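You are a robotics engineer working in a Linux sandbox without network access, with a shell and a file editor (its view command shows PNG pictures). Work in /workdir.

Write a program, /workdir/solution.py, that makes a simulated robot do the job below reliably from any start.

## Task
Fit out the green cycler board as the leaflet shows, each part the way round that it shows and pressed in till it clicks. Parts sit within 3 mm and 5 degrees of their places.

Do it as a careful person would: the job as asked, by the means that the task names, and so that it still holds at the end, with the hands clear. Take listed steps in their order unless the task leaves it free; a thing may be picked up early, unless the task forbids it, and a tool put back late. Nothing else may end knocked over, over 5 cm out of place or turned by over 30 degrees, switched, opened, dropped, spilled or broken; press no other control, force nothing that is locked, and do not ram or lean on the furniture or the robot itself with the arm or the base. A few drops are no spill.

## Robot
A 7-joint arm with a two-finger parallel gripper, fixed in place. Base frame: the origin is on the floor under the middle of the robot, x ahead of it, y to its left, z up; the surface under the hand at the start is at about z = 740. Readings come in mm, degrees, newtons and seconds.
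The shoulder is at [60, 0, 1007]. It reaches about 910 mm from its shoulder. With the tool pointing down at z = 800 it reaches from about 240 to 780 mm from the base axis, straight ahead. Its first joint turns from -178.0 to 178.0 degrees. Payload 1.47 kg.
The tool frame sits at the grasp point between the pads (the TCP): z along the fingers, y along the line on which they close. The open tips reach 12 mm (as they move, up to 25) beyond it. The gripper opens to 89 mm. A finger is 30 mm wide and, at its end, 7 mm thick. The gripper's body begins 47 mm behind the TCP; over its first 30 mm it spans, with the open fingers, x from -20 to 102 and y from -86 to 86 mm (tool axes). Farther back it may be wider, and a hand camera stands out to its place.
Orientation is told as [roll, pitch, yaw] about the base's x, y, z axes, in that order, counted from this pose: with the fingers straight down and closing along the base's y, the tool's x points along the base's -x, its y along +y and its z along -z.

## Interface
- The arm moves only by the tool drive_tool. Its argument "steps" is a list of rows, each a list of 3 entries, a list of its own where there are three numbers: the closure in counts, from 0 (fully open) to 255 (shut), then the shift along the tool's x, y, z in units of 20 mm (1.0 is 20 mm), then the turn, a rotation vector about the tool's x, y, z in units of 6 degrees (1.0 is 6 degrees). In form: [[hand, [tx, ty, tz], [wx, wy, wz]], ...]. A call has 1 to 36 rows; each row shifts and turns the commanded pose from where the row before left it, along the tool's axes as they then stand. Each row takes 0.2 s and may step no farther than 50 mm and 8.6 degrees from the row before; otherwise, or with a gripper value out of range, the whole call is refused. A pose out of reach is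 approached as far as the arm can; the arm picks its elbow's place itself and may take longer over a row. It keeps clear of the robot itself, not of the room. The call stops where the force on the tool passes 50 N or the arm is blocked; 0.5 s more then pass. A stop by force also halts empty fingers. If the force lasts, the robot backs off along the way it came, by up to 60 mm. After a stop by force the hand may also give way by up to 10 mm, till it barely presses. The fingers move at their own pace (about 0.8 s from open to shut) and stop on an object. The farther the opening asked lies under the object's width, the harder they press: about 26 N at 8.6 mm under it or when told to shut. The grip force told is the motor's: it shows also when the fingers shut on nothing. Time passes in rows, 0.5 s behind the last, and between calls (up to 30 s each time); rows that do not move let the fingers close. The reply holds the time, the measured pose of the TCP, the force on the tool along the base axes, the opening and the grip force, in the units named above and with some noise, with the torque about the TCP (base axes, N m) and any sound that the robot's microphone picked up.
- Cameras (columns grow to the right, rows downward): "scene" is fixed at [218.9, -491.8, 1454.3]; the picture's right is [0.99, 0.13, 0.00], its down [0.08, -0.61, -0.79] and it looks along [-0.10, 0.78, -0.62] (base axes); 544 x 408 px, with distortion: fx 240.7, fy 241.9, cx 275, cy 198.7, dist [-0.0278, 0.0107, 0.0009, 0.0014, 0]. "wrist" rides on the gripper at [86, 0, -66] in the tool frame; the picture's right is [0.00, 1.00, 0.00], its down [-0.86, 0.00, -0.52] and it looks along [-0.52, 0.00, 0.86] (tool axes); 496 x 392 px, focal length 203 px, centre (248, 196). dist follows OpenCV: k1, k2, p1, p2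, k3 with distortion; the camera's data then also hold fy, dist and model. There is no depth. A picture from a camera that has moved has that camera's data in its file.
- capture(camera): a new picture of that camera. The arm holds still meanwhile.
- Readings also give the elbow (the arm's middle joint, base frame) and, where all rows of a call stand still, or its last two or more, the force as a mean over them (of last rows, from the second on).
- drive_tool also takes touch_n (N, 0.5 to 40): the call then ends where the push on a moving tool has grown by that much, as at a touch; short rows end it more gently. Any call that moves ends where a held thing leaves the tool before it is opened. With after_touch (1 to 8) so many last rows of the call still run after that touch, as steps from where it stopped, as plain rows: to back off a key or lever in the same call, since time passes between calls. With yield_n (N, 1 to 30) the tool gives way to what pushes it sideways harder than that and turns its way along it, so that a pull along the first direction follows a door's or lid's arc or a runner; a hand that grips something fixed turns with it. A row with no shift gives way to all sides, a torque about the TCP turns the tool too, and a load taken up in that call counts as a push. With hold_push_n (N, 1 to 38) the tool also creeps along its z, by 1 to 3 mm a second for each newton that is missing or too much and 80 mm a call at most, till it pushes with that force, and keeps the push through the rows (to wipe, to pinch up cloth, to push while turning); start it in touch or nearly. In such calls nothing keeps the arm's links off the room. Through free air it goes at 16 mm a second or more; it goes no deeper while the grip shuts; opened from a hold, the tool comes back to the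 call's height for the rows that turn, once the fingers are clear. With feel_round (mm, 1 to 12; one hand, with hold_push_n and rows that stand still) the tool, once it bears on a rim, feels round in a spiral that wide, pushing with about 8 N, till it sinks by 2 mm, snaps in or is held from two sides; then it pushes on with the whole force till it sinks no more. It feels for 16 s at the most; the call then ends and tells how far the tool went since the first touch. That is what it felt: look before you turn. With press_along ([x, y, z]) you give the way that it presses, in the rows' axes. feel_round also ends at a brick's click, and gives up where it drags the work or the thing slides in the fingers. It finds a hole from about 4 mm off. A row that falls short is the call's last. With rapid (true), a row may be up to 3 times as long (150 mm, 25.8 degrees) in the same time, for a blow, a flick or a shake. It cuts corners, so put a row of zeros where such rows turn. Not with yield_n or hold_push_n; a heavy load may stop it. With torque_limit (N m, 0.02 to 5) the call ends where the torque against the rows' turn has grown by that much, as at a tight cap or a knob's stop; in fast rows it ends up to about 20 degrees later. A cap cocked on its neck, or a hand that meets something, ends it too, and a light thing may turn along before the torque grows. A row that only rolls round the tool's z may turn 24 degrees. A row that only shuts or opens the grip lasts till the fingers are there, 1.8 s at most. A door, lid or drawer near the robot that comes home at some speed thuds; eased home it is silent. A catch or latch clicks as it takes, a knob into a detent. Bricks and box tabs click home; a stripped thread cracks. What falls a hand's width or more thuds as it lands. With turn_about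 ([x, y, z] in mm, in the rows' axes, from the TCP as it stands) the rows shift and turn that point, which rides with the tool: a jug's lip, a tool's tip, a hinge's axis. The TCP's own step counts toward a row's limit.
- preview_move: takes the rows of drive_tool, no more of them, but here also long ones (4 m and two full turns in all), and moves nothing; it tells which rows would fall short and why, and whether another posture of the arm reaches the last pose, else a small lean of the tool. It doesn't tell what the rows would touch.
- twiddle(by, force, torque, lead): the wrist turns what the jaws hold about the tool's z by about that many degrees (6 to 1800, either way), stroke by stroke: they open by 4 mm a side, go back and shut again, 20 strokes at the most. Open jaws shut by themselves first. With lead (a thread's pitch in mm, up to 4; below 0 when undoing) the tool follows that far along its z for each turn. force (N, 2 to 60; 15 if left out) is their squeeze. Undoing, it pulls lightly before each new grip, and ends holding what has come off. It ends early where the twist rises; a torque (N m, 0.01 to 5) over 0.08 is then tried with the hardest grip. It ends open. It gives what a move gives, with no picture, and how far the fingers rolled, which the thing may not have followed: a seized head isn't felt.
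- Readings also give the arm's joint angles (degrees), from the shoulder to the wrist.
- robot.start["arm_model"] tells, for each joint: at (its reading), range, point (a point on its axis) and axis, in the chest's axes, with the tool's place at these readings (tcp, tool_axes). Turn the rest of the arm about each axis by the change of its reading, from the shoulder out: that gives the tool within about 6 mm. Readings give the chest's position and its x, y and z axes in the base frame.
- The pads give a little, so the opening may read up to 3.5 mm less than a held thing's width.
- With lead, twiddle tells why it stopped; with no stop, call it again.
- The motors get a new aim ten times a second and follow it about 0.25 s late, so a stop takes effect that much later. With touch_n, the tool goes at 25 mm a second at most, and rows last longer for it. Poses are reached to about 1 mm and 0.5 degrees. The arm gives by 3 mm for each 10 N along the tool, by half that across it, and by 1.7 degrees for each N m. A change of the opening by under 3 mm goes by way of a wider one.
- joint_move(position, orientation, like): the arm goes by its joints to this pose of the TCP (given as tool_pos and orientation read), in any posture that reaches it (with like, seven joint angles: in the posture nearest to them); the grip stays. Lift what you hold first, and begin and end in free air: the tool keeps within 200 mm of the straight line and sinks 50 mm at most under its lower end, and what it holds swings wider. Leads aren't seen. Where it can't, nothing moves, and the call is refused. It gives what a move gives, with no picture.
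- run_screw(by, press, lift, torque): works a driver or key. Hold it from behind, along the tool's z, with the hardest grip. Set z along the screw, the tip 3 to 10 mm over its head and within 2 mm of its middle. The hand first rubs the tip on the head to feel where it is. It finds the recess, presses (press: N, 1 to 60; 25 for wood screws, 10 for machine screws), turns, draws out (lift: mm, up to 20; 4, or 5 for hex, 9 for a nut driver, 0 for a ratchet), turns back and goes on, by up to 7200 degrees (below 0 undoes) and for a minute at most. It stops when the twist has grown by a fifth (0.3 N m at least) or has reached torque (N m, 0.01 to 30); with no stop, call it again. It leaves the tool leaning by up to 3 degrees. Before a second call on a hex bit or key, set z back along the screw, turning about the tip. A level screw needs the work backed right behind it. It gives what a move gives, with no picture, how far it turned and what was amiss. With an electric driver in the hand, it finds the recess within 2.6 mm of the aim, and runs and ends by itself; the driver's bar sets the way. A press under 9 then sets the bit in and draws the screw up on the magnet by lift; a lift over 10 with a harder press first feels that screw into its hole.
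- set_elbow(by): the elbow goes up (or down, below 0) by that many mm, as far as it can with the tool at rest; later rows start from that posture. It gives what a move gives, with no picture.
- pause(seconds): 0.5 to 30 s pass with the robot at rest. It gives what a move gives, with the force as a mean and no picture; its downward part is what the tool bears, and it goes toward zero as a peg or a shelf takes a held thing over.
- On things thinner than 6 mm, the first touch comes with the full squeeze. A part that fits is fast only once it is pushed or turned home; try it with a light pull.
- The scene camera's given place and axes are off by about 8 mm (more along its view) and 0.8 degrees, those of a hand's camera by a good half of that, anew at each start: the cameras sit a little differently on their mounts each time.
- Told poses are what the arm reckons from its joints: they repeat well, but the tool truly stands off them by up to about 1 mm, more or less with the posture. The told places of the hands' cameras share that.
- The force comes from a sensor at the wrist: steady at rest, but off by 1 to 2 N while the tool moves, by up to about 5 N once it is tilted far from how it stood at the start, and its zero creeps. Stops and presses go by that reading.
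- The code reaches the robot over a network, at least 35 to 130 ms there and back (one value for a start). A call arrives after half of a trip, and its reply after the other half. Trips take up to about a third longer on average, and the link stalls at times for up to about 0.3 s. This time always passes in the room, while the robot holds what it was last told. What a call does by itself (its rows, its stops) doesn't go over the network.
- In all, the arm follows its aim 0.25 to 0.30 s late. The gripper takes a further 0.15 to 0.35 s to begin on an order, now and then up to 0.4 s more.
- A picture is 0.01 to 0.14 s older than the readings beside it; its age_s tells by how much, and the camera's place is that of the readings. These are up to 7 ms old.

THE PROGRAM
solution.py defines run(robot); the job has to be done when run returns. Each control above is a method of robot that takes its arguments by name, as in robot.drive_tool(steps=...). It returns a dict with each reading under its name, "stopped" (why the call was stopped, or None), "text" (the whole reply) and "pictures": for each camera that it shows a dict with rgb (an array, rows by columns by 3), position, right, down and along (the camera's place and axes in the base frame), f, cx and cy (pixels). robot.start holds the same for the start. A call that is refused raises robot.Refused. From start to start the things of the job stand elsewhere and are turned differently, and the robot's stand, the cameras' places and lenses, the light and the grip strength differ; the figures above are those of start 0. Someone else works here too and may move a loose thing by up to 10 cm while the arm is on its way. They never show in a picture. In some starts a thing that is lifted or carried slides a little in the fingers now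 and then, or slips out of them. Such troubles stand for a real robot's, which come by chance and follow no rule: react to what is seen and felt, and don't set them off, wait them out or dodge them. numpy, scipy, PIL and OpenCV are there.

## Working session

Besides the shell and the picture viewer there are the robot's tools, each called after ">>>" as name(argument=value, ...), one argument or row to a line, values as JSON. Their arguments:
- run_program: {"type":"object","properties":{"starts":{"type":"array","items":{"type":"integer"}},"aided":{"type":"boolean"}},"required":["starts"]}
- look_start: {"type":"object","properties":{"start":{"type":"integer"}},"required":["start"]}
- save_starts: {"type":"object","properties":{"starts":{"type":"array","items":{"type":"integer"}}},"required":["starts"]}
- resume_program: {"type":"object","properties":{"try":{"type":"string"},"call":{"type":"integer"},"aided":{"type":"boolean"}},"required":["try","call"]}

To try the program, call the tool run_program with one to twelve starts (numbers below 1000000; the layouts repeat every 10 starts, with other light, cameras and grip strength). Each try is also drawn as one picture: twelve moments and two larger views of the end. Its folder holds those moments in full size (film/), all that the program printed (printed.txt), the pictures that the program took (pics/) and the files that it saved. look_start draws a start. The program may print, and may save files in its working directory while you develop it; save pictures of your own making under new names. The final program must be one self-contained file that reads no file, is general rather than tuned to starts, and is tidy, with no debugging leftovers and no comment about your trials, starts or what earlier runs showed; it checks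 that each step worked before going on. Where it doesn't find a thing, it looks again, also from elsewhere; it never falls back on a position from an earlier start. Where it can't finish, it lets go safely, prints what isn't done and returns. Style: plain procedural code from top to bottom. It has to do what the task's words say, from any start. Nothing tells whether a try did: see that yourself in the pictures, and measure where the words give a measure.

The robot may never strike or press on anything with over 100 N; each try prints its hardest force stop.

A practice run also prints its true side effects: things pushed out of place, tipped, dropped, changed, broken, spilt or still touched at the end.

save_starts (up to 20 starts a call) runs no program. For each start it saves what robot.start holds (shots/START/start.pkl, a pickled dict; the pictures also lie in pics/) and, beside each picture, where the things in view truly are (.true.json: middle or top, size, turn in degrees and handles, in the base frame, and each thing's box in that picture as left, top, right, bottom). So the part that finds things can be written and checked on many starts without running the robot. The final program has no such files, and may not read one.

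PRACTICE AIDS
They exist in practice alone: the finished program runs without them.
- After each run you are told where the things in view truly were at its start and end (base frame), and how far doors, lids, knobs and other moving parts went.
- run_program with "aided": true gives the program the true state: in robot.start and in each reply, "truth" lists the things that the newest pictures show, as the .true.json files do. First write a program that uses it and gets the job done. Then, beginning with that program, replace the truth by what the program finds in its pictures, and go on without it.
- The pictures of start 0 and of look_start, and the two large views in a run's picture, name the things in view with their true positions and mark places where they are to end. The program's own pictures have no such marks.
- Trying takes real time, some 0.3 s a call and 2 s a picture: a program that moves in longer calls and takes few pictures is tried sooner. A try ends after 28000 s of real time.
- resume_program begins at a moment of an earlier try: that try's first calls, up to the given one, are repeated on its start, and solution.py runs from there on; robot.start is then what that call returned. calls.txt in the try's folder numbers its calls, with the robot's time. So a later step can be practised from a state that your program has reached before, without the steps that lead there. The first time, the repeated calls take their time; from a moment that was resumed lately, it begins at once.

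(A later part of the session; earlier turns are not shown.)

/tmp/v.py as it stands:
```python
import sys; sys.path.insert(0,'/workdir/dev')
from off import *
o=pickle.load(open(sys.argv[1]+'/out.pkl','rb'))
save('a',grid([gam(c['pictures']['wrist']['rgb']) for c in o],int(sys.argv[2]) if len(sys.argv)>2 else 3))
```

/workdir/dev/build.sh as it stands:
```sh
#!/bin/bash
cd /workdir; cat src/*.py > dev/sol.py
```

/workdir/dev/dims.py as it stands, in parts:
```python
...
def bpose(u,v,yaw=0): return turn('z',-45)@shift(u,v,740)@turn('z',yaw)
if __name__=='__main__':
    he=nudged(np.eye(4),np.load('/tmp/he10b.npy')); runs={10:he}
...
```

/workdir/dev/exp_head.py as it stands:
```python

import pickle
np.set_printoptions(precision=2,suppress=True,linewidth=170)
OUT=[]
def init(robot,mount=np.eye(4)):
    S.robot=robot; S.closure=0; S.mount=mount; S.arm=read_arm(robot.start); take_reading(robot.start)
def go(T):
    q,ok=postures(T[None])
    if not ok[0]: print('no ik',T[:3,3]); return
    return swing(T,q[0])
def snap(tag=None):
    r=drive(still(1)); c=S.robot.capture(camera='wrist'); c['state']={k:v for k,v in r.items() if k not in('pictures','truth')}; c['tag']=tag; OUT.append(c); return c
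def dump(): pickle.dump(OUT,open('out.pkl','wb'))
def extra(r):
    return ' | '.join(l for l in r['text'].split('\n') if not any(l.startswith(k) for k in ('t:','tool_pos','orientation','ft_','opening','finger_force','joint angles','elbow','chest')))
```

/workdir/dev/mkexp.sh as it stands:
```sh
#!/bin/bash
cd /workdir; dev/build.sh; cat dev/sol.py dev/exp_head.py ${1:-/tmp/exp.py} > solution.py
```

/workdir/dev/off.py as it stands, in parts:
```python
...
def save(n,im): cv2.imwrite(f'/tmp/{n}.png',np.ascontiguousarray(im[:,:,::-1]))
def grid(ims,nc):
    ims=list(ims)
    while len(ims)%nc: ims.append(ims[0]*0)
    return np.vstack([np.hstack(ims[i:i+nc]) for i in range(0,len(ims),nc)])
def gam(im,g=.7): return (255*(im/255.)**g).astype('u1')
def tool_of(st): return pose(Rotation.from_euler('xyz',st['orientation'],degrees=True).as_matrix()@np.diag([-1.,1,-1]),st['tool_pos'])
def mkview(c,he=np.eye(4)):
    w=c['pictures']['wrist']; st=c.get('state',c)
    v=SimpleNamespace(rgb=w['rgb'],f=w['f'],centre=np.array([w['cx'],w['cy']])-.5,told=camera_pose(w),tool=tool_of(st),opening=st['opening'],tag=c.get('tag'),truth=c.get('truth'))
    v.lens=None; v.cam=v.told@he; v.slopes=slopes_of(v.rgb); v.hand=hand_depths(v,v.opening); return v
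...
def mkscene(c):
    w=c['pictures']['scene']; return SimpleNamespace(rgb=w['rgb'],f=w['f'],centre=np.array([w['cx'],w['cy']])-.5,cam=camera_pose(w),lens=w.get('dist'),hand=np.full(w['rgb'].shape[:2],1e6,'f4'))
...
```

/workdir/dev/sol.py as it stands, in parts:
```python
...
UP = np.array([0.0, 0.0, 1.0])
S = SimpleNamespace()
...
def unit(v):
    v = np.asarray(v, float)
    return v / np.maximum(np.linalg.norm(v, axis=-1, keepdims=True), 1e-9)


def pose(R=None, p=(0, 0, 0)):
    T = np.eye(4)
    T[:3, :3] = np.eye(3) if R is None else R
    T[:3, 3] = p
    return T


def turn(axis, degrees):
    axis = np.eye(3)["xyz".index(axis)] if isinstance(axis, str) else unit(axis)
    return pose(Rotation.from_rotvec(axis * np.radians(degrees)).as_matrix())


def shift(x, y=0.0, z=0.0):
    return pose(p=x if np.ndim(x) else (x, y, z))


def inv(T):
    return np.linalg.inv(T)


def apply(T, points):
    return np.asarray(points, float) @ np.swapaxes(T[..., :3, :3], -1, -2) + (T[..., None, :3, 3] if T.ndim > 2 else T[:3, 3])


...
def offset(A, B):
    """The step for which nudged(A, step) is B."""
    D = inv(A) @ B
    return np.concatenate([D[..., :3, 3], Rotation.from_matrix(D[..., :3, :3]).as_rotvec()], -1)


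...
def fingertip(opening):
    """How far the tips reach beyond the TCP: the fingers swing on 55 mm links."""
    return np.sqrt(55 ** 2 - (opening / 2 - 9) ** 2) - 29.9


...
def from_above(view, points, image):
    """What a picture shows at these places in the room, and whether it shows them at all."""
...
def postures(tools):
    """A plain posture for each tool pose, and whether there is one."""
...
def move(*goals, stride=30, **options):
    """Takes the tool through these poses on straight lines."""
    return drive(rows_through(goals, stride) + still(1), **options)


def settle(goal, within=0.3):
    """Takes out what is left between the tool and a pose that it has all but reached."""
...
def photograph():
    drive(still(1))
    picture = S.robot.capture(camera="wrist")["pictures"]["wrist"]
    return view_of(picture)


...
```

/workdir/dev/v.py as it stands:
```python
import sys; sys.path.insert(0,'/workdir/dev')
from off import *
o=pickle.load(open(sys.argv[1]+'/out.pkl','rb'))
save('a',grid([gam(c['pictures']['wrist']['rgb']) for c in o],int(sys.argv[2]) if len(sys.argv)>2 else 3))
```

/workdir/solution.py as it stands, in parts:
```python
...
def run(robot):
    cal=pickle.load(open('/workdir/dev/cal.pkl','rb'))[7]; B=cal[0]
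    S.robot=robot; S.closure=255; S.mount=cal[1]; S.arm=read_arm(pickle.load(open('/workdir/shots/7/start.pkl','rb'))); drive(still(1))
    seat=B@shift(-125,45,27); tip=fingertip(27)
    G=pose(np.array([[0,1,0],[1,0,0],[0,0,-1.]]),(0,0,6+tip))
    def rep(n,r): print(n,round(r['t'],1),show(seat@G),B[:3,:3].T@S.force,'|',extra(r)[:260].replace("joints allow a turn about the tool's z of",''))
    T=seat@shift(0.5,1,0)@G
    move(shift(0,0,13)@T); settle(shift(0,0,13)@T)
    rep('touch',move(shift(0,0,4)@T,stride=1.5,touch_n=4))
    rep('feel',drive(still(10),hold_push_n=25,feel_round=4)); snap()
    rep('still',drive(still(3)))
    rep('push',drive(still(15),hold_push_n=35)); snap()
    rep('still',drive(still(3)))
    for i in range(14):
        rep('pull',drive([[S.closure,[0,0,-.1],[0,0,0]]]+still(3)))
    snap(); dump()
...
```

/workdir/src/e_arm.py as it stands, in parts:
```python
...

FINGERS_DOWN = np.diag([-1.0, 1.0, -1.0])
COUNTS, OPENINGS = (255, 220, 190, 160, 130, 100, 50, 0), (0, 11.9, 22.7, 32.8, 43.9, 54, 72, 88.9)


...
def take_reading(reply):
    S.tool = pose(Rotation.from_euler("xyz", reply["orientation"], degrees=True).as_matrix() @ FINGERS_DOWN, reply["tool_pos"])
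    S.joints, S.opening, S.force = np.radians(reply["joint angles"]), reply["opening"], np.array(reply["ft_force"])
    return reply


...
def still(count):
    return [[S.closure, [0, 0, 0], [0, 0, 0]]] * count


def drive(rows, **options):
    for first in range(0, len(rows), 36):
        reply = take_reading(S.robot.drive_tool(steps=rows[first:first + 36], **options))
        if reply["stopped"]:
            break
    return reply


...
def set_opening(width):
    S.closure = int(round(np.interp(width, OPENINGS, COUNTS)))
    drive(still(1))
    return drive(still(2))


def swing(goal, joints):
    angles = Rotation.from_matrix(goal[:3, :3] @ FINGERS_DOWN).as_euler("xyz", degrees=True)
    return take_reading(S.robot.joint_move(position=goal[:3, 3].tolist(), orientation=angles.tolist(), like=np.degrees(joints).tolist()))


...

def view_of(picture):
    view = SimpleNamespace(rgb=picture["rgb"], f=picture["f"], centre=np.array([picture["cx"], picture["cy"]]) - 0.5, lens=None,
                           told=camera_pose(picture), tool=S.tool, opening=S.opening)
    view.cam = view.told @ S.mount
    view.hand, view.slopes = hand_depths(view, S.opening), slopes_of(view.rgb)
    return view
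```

```bash
cd /workdir; cat > /tmp/t.py <<'EOF'
import sys; sys.path.insert(0,'/workdir/dev')
from off import *
for f in ['runs/008_start7','runs/005_start7','runs/005_start9','runs/003_start10']+[f'runs/004_start{s}' for s in range(20,26)]:
    o=pickle.load(open(f+'/out.pkl','rb'))
    V=[mkview(c) for c in o]
    A=np.vstack([np.hstack([v.told[:3,:3],np.eye(3)]) for v in V]); y=np.concatenate([v.told[:3,3]-v.tool[:3,3] for v in V])
    x=np.linalg.lstsq(A,y,rcond=None)[0]; r=(A@x-y).reshape(-1,3)
    A2=np.vstack([np.hstack([v.tool[:3,:3],np.eye(3)]) for v in V]); x2=np.linalg.lstsq(A2,y,rcond=None)[0]; r2=(A2@x2-y).reshape(-1,3)
    print(f,x2,r2.std(0),'|',r.std(0), Rotation.from_matrix([(inv(v.tool)@v.told)[:3,:3] for v in V]).mean().as_euler('xyz',degrees=True))
st=pickle.load(open('shots/7/start.pkl','rb')); print(st['arm_model']['tcp'],st['chest position'],st['tool_pos']); 
import json; print(json.load(open('shots/7/pics/000_wrist.json')))
EOF
python /tmp/t.py
```

```text
runs/008_start7 [ 86.34   0.05 -78.63   0.07   0.91 -12.47] [0.11 0.04 0.07] | [0.11 0.07 0.12] [-31.13  -0.03  90.04]
runs/005_start7 [ 86.41  -0.01 -66.28  -0.12   0.92  -0.09] [0.13 0.19 0.17] | [0.14 0.18 0.18] [-31.14  -0.01  90.02]
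runs/005_start9 [ 86.43   0.02 -66.2   -0.06  -0.83  -0.02] [0.15 0.16 0.2 ] | [0.14 0.17 0.21] [-31.15  -0.06  90.12]
runs/003_start10 [ 86.4   -0.11 -34.49  -0.77  -0.07  31.63] [0.16 0.11 0.14] | [0.17 0.11 0.15] [-31.17   0.    90.05]
runs/004_start20 [ 86.43  -0.03 -66.38   0.76   0.22  -0.17] [0.15 0.12 0.12] | [0.16 0.12 0.18] [-31.17   0.02  90.1 ]
runs/004_start21 [ 86.28   0.01 -65.48  -0.08  -0.79   0.67] [0.12 0.16 0.18] | [0.11 0.15 0.18] [-31.13   0.    89.91]
runs/004_start22 [ 86.47   0.06 -66.42  -0.48  -0.5   -0.17] [0.16 0.13 0.14] | [0.13 0.13 0.16] [-31.14  -0.01  89.95]
runs/004_start23 [ 86.38   0.04 -65.66   0.42  -0.58   0.48] [0.09 0.18 0.16] | [0.09 0.15 0.15] [-31.13   0.02  90.08]
runs/004_start24 [ 86.45  -0.   -66.44  -0.92  -0.06  -0.23] [0.14 0.2  0.12] | [0.15 0.18 0.18] [-31.12   0.    90.07]
runs/004_start25 [ 86.46  -0.02 -66.45  -0.35  -0.66  -0.25] [0.15 0.14 0.13] | [0.14 0.13 0.13] [-31.12   0.02  90.  ]
[315.2, 396.4, 67.2] [0.1, 0.1, 1007.0] [315.2, 396.4, 1074.3]
{'position': [228.7, 397.6, 1140.4], 'right': [0.0022, 1.0, 0.0007], 'down': [0.8555, -0.0023, 0.5178], 'along': [0.5178, -0.0005, -0.8555], 'f': 202.8, 'cx': 248.0, 'cy': 196.0, 'age_s': 0.126}
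```

```bash
cd /workdir
python - <<'EOF'
import re
p='/workdir/src/e_arm.py'; s=open(p).read()
s=s.replace('''    S.tool = pose(Rotation.from_euler("xyz", reply["orientation"], degrees=True).as_matrix() @ FINGERS_DOWN, reply["tool_pos"])''','''    S.tool = pose(Rotation.from_euler("xyz", reply["orientation"], degrees=True).as_matrix() @ FINGERS_DOWN, reply["tool_pos"] + S.bias)''')
s=s.replace('''FINGERS_DOWN = np.diag([-1.0, 1.0, -1.0])
''','''FINGERS_DOWN = np.diag([-1.0, 1.0, -1.0])
CAMERA_IN_TOOL = (86.4, 0, -66.2)
''')
s=s.replace("position=goal[:3, 3].tolist()","position=(goal[:3, 3] - S.bias).tolist()")
s=s.replace('''def view_of(picture):
''','''def view_of(picture):
    """A picture of the hand camera, made ready for measuring. The tool's readings are brought into line with the camera's place."""
    S.pictures += 1
    drift = (picture["position"] - apply(S.tool, CAMERA_IN_TOOL)).clip(-2, 2) / min(S.pictures, 10)
    S.bias, S.tool = S.bias + drift, shift(drift) @ S.tool
''')
open(p,'w').write(s)
p='/workdir/dev/exp_head.py'; s=open(p).read()
s=s.replace("S.robot=robot;","S.robot=robot; S.bias=np.zeros(3); S.pictures=0;")
open(p,'w').write(s)
EOF
cat > /tmp/exp.py <<'EOF'
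def run(robot):
    init(robot)
    w=robot.start['pictures']['scene']; a=unit(np.array(w['along'])*[1,1,0]); az=np.degrees(np.arctan2(a[1],a[0]))
    p=np.array(w['position'])+a*330+[0,0,-220]
    for k,o in ((0,30),(90,89),(180,10),(270,30)):
        T=shift(p)@turn('z',az+k)@pose(FINGERS_DOWN)
        set_opening(o)
        try: go(T)
        except robot.Refused as e: print(e); continue
        r=drive(still(2)); c=robot.capture(camera='scene'); c['state']=r; OUT.append(c)
    dump()
EOF
dev/mkexp.sh
```

```text
(no output)
```

>>> run_program(
  starts=[2],
  aided=true,
)

```text
start 2: the program ran to its end; ended at 27 s after 19 calls; force stops 0; side effects: none; picture: runs/010_start2/film.png
truly, at the start (base frame, mm): blue relay middle [430.0, 118.0, 758.0], turned -175.0 degrees; red fuse middle [216.0, 311.0, 744.0], turned -93.0 degrees; terminal block middle [514.0, 40.0, 753.0], turned 15.0 degrees; grey relay middle [299.0, 251.0, 758.0], turned -131.0 degrees; yellow fuse middle [169.0, 339.0, 744.0], turned -37.0 degrees; terminal block middle [484.0, 70.0, 753.0], turned -7.0 degrees; grey relay middle [337.0, 362.0, 758.0], turned 130.0 degrees; blue fuse middle [387.0, 584.0, 744.0], turned 129.0 degrees; terminal block middle [718.0, -35.0, 753.0], turned -82.0 degrees; blue relay middle [153.0, 479.0, 758.0], turned 89.0 degrees; green fuse middle [122.0, 413.0, 744.0], turned 142.0 degrees; terminal block middle [382.0, 225.0, 753.0], turned 136.0 degrees; converter module middle [699.0, 144.0, 760.0], turned -45.0 degrees; display module middle [606.0, 147.0, 752.0], turned 52.0 degrees; red knob middle [533.0, 175.0, 764.0], turned -107.0 degrees; white knob middle [499.0, 276.0, 764.0], turned -49.0 degrees
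truly, at the end (base frame, mm): blue relay middle [430.0, 118.0, 758.0], turned -175.0 degrees; red fuse middle [216.0, 311.0, 744.0], turned -93.0 degrees; terminal block middle [514.0, 40.0, 753.0], turned 15.0 degrees; grey relay middle [299.0, 251.0, 758.0], turned -131.0 degrees; yellow fuse middle [169.0, 339.0, 744.0], turned -37.0 degrees; terminal block middle [484.0, 70.0, 753.0], turned -7.0 degrees; grey relay middle [337.0, 362.0, 758.0], turned 130.0 degrees; blue fuse middle [387.0, 584.0, 744.0], turned 129.0 degrees; terminal block middle [718.0, -35.0, 753.0], turned -82.0 degrees; blue relay middle [153.0, 479.0, 758.0], turned 89.0 degrees; green fuse middle [122.0, 413.0, 744.0], turned 142.0 degrees; terminal block middle [382.0, 225.0, 753.0], turned 136.0 degrees; converter module middle [699.0, 144.0, 760.0], turned -45.0 degrees; display module middle [606.0, 147.0, 752.0], turned 52.0 degrees; red knob middle [533.0, 175.0, 764.0], turned -107.0 degrees; white knob middle [499.0, 276.0, 764.0], turned -49.0 degrees
no ik [ 390.16 -205.55 1077.8 ]
```

```bash
cd /workdir; dev/build.sh; cat > /tmp/t.py <<'EOF'
import sys; sys.path.insert(0,'/workdir/dev')
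from off import *
o=pickle.load(open('runs/010_start2/out.pkl','rb')); ims=[]
for c in o:
    v=mkscene(c); T=tool_of(c['state']); e=apply(inv(T),v.cam[:3,3]); print(e,c['state']['opening'])
    ax=0 if abs(e[1])>abs(e[0]) else 1
    A,Z=np.meshgrid(np.arange(-130,130,.5),np.arange(-340,50,.5)); P=np.zeros(A.shape+(3,)); P[...,ax]=A; P[...,2]=Z
    im=gam(from_above(v,apply(T,P),v.rgb)[0],.55).copy()
    for a in range(-120,130,20): im[::3,int((a+130)*2)]=(255,0,0) if a%100 else (0,255,0)
    for z in range(-340,50,20): im[int((z+340)*2),::3]=(255,0,0) if z%100 else (0,255,0)
    ims.append(im)
save('a',grid(ims,3))
EOF
python /tmp/t.py
```

```text
[ 329.9     1.17 -219.9 ] 30.1
[   0.54  329.03 -221.05] 89.0
[-330.45    0.8  -219.9 ] 10.2
[-330.45    0.8  -219.8 ] 30.4
```

View /tmp/a.png

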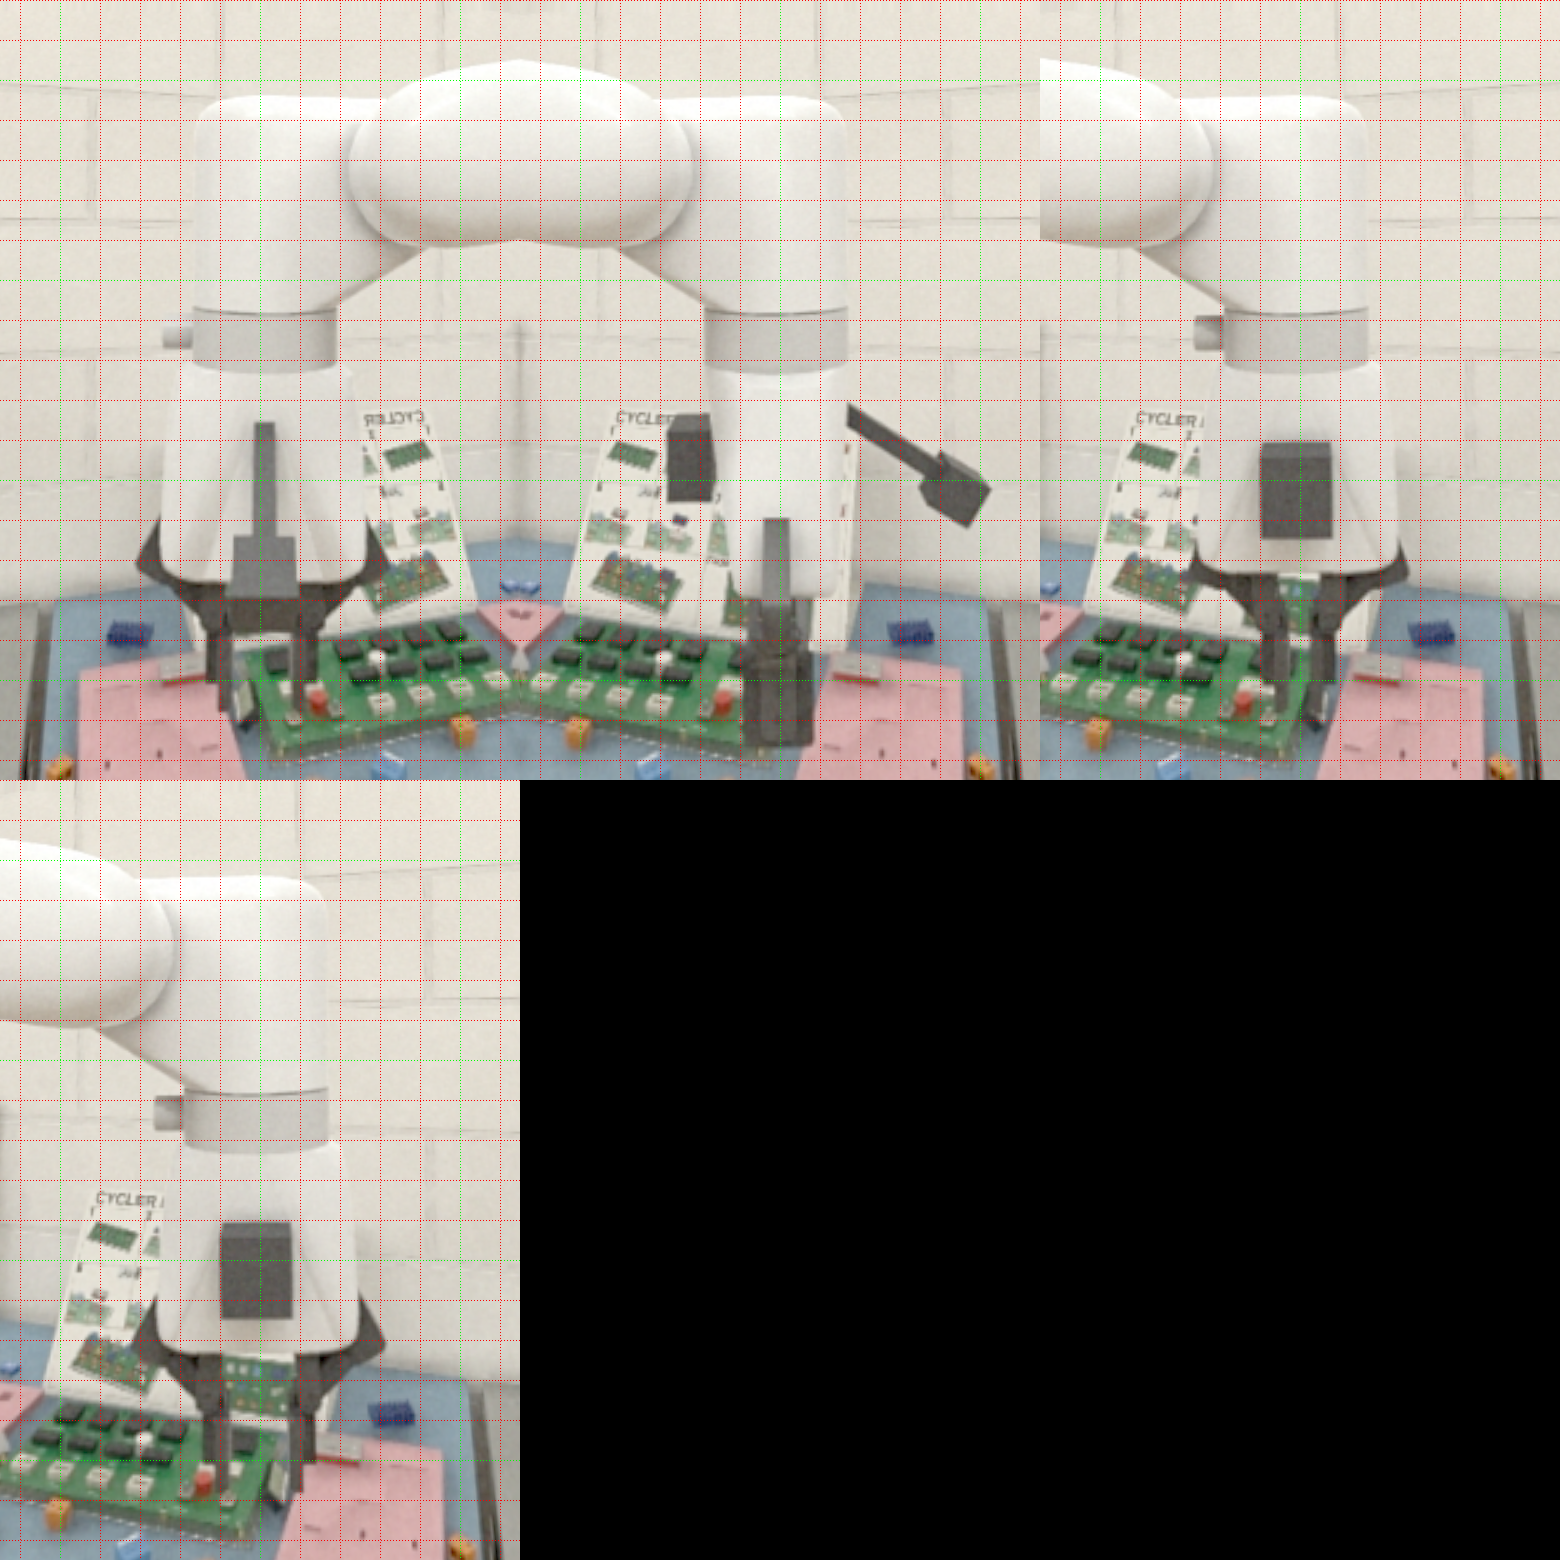

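```bash
cd /workdir
cat > dev/mosaic.py <<'EOF'
import sys; sys.path.insert(0,'/workdir/dev')
from off import *
cal=pickle.load(open('/workdir/dev/cal.pkl','rb'))
def mosaic(V,B,z=10,res=1.25,xr=(-560,440),yr=(320,-220)):
    X,Y=np.meshgrid(np.arange(*xr,res),np.arange(*yr,-res)); P=apply(B,np.dstack([X,Y,0*X+z]))
    best=np.full(X.shape,-9.); im=np.zeros(X.shape+(3,),'u1')
    for v in V:
        c,s=from_above(v,P,v.rgb); w=np.where(s,unit(v.cam[:3,3]-P)[...,2],-10); m=w>best; im[m]=c[m]; best[m]=w[m]
    return im
if __name__=='__main__':
    ims=[]
    for s in range(20,30):
        B,m=cal[s]; V=[mkview(c,m) for c in pickle.load(open(f'runs/004_start{s}/out.pkl','rb'))[1:]]
        im=gam(mosaic(V,B)).copy(); cv2.putText(im,str(s),(5,25),0,.8,(255,0,0),2); ims.append(im)
    save('a',grid(ims,2))
EOF
python dev/mosaic.py
```

```text
(no output)
```

View /tmp/a.png

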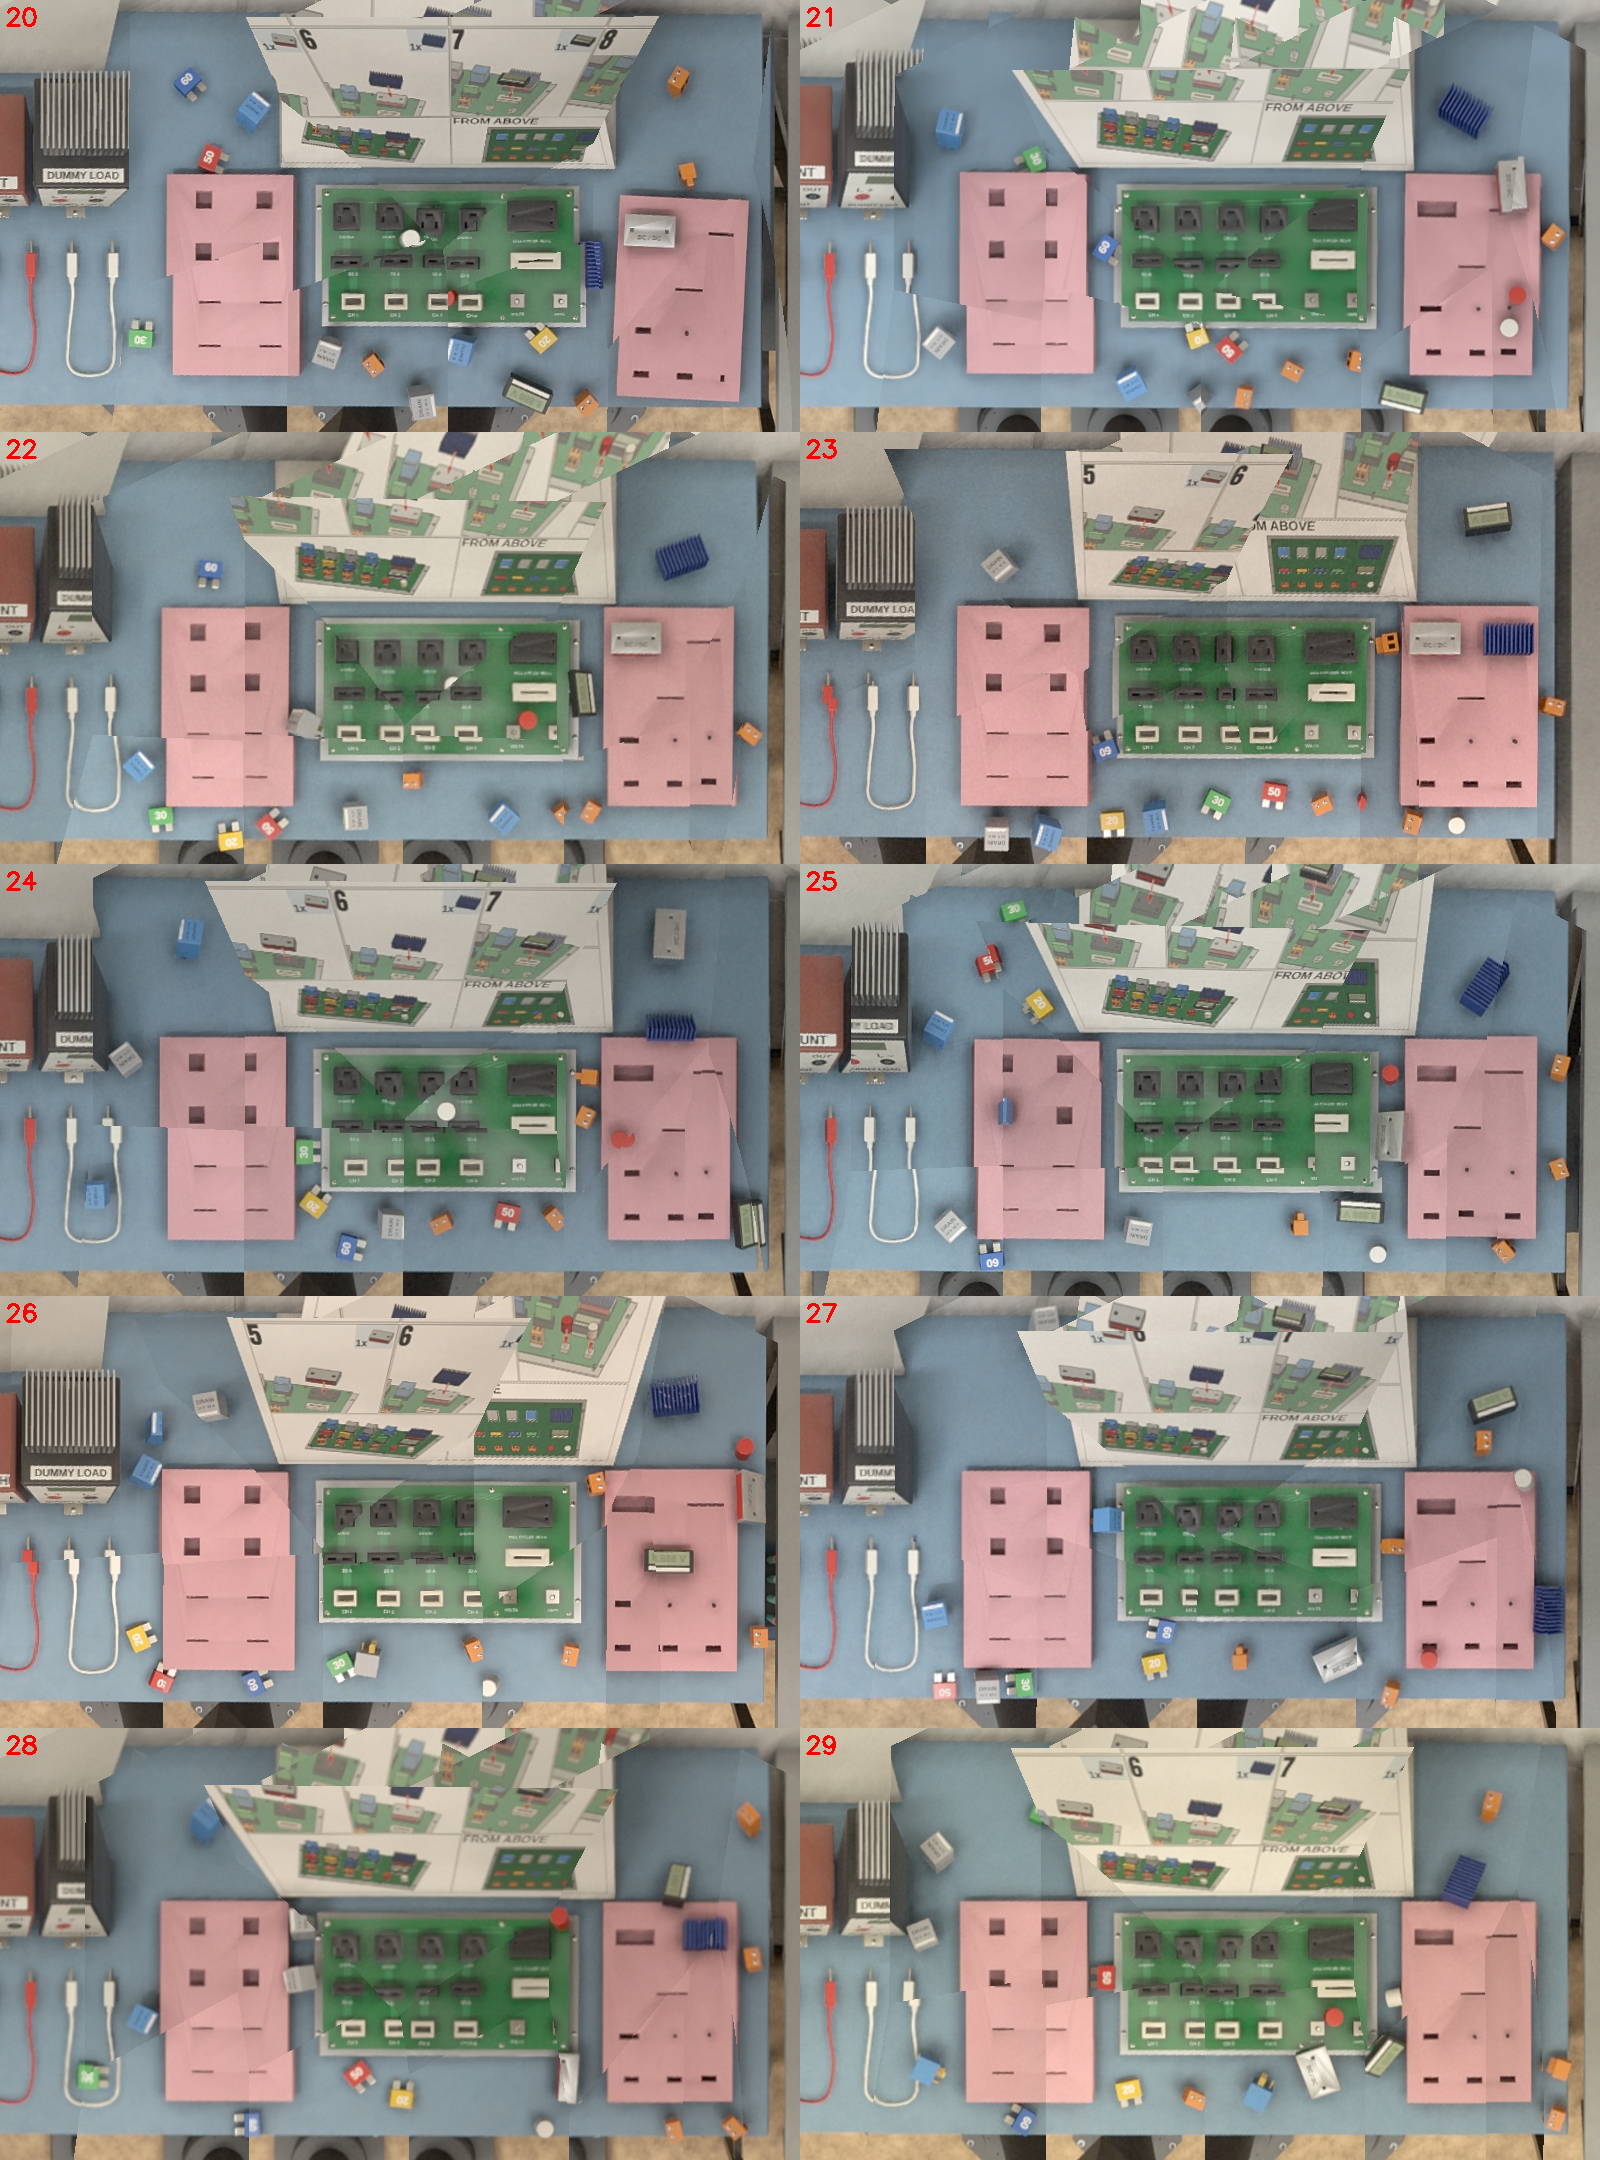

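```bash
cd /workdir; cat > /tmp/exp.py <<'EOF'
def grip(z,x,corner_at,cx,w):
    z,x=unit(z),unit(x); R=np.stack([x,np.cross(z,x),z],1)
    return pose(R,np.array(corner_at)-R@[cx,0,fingertip(w)])
def run(robot):
    cal=pickle.load(open('/workdir/dev/cal.pkl','rb'))[9]; B=cal[0]; init(robot,cal[1]); photograph()
    P=pickle.load(open('/workdir/dev/inst2.pkl','rb'))[9][5][1]
    def rep(n,r,T): print(n,round(r['t'],1),show(T),B[:3,:3].T@S.force,r['opening'],r.get('heard'),(r['stopped'] or '')[:70])
    up=shift(0,0,1)
    def lift(h,T): return shift(0,0,h)@T
    G=grip([0,-1,0],[0,0,1],[0,-3,10],0,29)
    stage=B@shift(-266,-30,17+4.5)@turn('z',0)@turn('x',90)
    for s in (1,-1):
        G=grip([0,-1,0],[0,0,s],[0,-3,10],0,29); q,ok=postures(np.array([P@G,stage@G])); print(np.degrees(q),ok)
        if ok.all(): break
    set_opening(40); go(lift(80,P@G)); move(lift(15,P@G)); settle(lift(15,P@G))
    rep('down',move(P@G,stride=5,touch_n=5),P@G); rep('shut',set_opening(0),P@G); move(lift(90,P@G)); snap()
    go(lift(80,stage@G)); move(lift(8,stage@G)); rep('put',move(lift(-4,stage@G),stride=2,touch_n=3),stage@G)
    set_opening(40); move(lift(60,stage@G)); snap()
    t=np.radians(40); G=grip([0,-np.cos(t),-np.sin(t)],[0,-np.sin(t),np.cos(t)],[0,-4.2,14.5],15,29)
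    seat=B@shift(-75,-8,28)@turn('z',180)
    q,ok=postures(np.array([stage@G,seat@G])); print(np.degrees(q),ok)
    go(lift(60,stage@G)); move(lift(15,stage@G)); settle(lift(15,stage@G)); snap()
    rep('down',move(lift(-2,stage@G),stride=2,touch_n=3),stage@G); move(lift(.5,S.tool)); rep('shut',set_opening(0),stage@G); snap(); move(lift(90,stage@G)); snap()
    go(lift(80,seat@G)); move(lift(16,seat@G)); settle(lift(16,seat@G)); snap()
    rep('touch',move(lift(3,seat@G),stride=1.5,touch_n=4),seat@G); snap()
    r=drive(still(10),hold_push_n=20,feel_round=4,press_along=(S.tool[:3,:3].T@-UP).tolist()); rep('feel',r,seat@G); print(extra(r)); snap()
    set_opening(40); move(lift(60,seat@G)); snap(); dump()
    set_opening(0)
    T=B@shift(-40,-100,0)@pose(np.array([[1,0,0],[0,-1,0],[0,0,-1.]]),(0,0,24.3))
    go(lift(100,T)); move(lift(20,T))
    for d in (2,6,10,13):
        move(lift(16-d,T)); r=move(lift(16-d,B@shift(0,14,0)@inv(B)@T),stride=1,touch_n=3); print(d,apply(inv(B),S.tool[:3,3]),r['stopped'] is not None); move(lift(16-d,B@shift(0,-3,0)@inv(B)@T))
    move(lift(60,T))
def show(T):
    B=turn('z',-45)
    return np.r_[B[:3,:3].T@(S.tool-T)[:3,3],np.degrees(offset(T,S.tool)[3:])]
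EOF
dev/mkexp.sh
```

```text
(no output)
```

>>> run_program(
  starts=[9],
  aided=true,
)

```text
start 9: the program crashed; ended at 46 s after 40 calls; force stops 0; side effects: cycler fuse is still touched; picture: runs/011_start9/film.png
truly, at the start (base frame, mm): blue relay middle [375.0, 136.0, 753.0], turned 117.0 degrees; red fuse middle [336.0, 367.0, 745.0], turned 44.0 degrees; terminal block middle [616.0, -147.0, 753.0], turned 27.0 degrees; grey relay middle [294.0, 614.0, 758.0], turned 84.0 degrees; yellow fuse middle [254.0, 248.0, 744.0], turned 147.0 degrees; terminal block middle [307.0, 194.0, 753.0], turned -69.0 degrees; grey relay middle [214.0, 558.0, 758.0], turned -24.0 degrees; blue fuse middle [134.0, 323.0, 744.0], turned 15.0 degrees; terminal block middle [658.0, -108.0, 748.0], turned 27.0 degrees; blue relay middle [100.0, 446.0, 755.0], turned 132.0 degrees; green fuse middle [429.0, 563.0, 744.0], turned -156.0 degrees; terminal block middle [821.0, 171.0, 753.0], turned 32.0 degrees; converter module middle [442.0, 105.0, 754.0], turned -115.0 degrees; display module middle [517.0, 59.0, 754.0], turned -175.0 degrees; red knob middle [499.0, 138.0, 764.0], turned 42.0 degrees; white knob middle [577.0, 91.0, 750.0], turned 56.0 degrees
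truly, at the end (base frame, mm): blue relay middle [375.0, 136.0, 753.0], turned 117.0 degrees; red fuse middle [336.0, 367.0, 745.0], turned 44.0 degrees; terminal block middle [616.0, -147.0, 753.0], turned 27.0 degrees; grey relay middle [294.0, 614.0, 758.0], turned 84.0 degrees; yellow fuse middle [245.0, 399.0, 851.0], turned -45.0 degrees; grey relay middle [214.0, 558.0, 758.0], turned -24.0 degrees; blue fuse middle [134.0, 323.0, 744.0], turned 15.0 degrees; terminal block middle [658.0, -108.0, 748.0], turned 27.0 degrees; blue relay middle [100.0, 446.0, 755.0], turned 132.0 degrees; green fuse middle [429.0, 563.0, 744.0], turned -156.0 degrees; converter module middle [442.0, 105.0, 754.0], turned -115.0 degrees; display module middle [517.0, 59.0, 754.0], turned -175.0 degrees; red knob middle [499.0, 138.0, 764.0], turned 42.0 degrees; white knob middle [577.0, 91.0, 750.0], turned 56.0 degrees; heat sink middle [734.0, 129.0, 756.0], turned -159.0 degrees; relay holder middle [246.0, 416.0, 748.0], turned -45.0 degrees
[[  51.99   -1.58    0.03  159.19   -0.11   23.23   -4.62]
 [  65.3    12.34   -0.    136.26    0.01   31.4  -159.56]] [ True  True]
down 11.8 [ 0.33  0.46 -0.36 -0.12  0.14  0.13] [0.  0.  0.4] 39.6 None 
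shut 14.2 [ 0.33  0.46 -0.36 -0.12  0.14  0.13] [-0.07  0.07  0.3 ] 29.2 None 
put 23.7 [-0.25  0.32  0.1  -0.1  -0.2   0.04] [ 0.   -0.28  0.7 ] 28.7 None stopped in row 7: the force on the tool changed by as much as was aske
[[  65.74    7.55    0.36  146.43 -130.93   18.    -31.09]
 [  35.96   28.85   -2.44  165.02  -10.25  -63.84   -1.67]] [ True  True]
down 39.4 [-0.44  0.45 -0.53  0.06 -0.    0.19] [-2.04 -2.62  2.7 ] 40.0 None stopped in row 10: the force on the tool changed by as much as was ask
shut 42.7 [-0.23  0.38  0.37 -0.01 -0.    0.11] [-2.33 -2.48  5.  ] 28.7 None 
Traceback (most recent call last):
  File "solution.py", line 583, in run
    go(lift(80,seat@G)); move(lift(16,seat@G)); settle(lift(16,seat@G)); snap()
    ~~^^^^^^^^^^^^^^^^^
  File "solution.py", line 554, in go
    return swing(T,q[0])
  File "solution.py", line 526, in swing
    return take_reading(S.robot.joint_move(position=(goal[:3, 3] - S.bias).tolist(), orientation=angles.tolist(), like=np.degrees(joints).tolist()))
                        ~~~~~~~~~~~~~~~~~~^^^^^^^^^^^^^^^^^^^^^^^^^^^^^^^^^^^^^^^^^^^^^^^^^^^^^^^^^^^^^^^^^^^^^^^^^^^^^^^^^^^^^^^^^^^^^^^^^^^^^^^^^
Refused: it found no way there; nothing moved
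```

```bash
cd /workdir; d=$(ls -d runs/* | tail -1); cat $d/printed.txt; python dev/v.py $d 3
```

```text
[[  51.99   -1.58    0.03  159.19   -0.11   23.23   -4.62]
 [  65.3    12.34   -0.    136.26    0.01   31.4  -159.56]] [ True  True]
down 11.8 [ 0.33  0.46 -0.36 -0.12  0.14  0.13] [0.  0.  0.4] 39.6 None 
shut 14.2 [ 0.33  0.46 -0.36 -0.12  0.14  0.13] [-0.07  0.07  0.3 ] 29.2 None 
put 23.7 [-0.25  0.32  0.1  -0.1  -0.2   0.04] [ 0.   -0.28  0.7 ] 28.7 None stopped in row 7: the force on the tool changed by as much as was aske
[[  65.74    7.55    0.36  146.43 -130.93   18.    -31.09]
 [  35.96   28.85   -2.44  165.02  -10.25  -63.84   -1.67]] [ True  True]
down 39.4 [-0.44  0.45 -0.53  0.06 -0.    0.19] [-2.04 -2.62  2.7 ] 40.0 None stopped in row 10: the force on the tool changed by as much as was ask
shut 42.7 [-0.23  0.38  0.37 -0.01 -0.    0.11] [-2.33 -2.48  5.  ] 28.7 None 
Traceback (most recent call last):
  File "solution.py", line 583, in run
    go(lift(80,seat@G)); move(lift(16,seat@G)); settle(lift(16,seat@G)); snap()
    ~~^^^^^^^^^^^^^^^^^
  File "solution.py", line 554, in go
    return swing(T,q[0])
  File "solution.py", line 526, in swing
    return take_reading(S.robot.joint_move(position=(goal[:3, 3] - S.bias).tolist(), orientation=angles.tolist(), like=np.degrees(joints).tolist()))
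                        ~~~~~~~~~~~~~~~~~~^^^^^^^^^^^^^^^^^^^^^^^^^^^^^^^^^^^^^^^^^^^^^^^^^^^^^^^^^^^^^^^^^^^^^^^^^^^^^^^^^^^^^^^^^^^^^^^^^^^^^^^^^
Refused: it found no way there; nothing movedTraceback (most recent call last):
  File "/workdir/dev/v.py", line 3, in <module>
    o=pickle.load(open(sys.argv[1]+'/out.pkl','rb'))
                  ~~~~^^^^^^^^^^^^^^^^^^^^^^^^^^^^^
FileNotFoundError: [Errno 2] No such file or directory: 'runs/011_start9/out.pkl'
```

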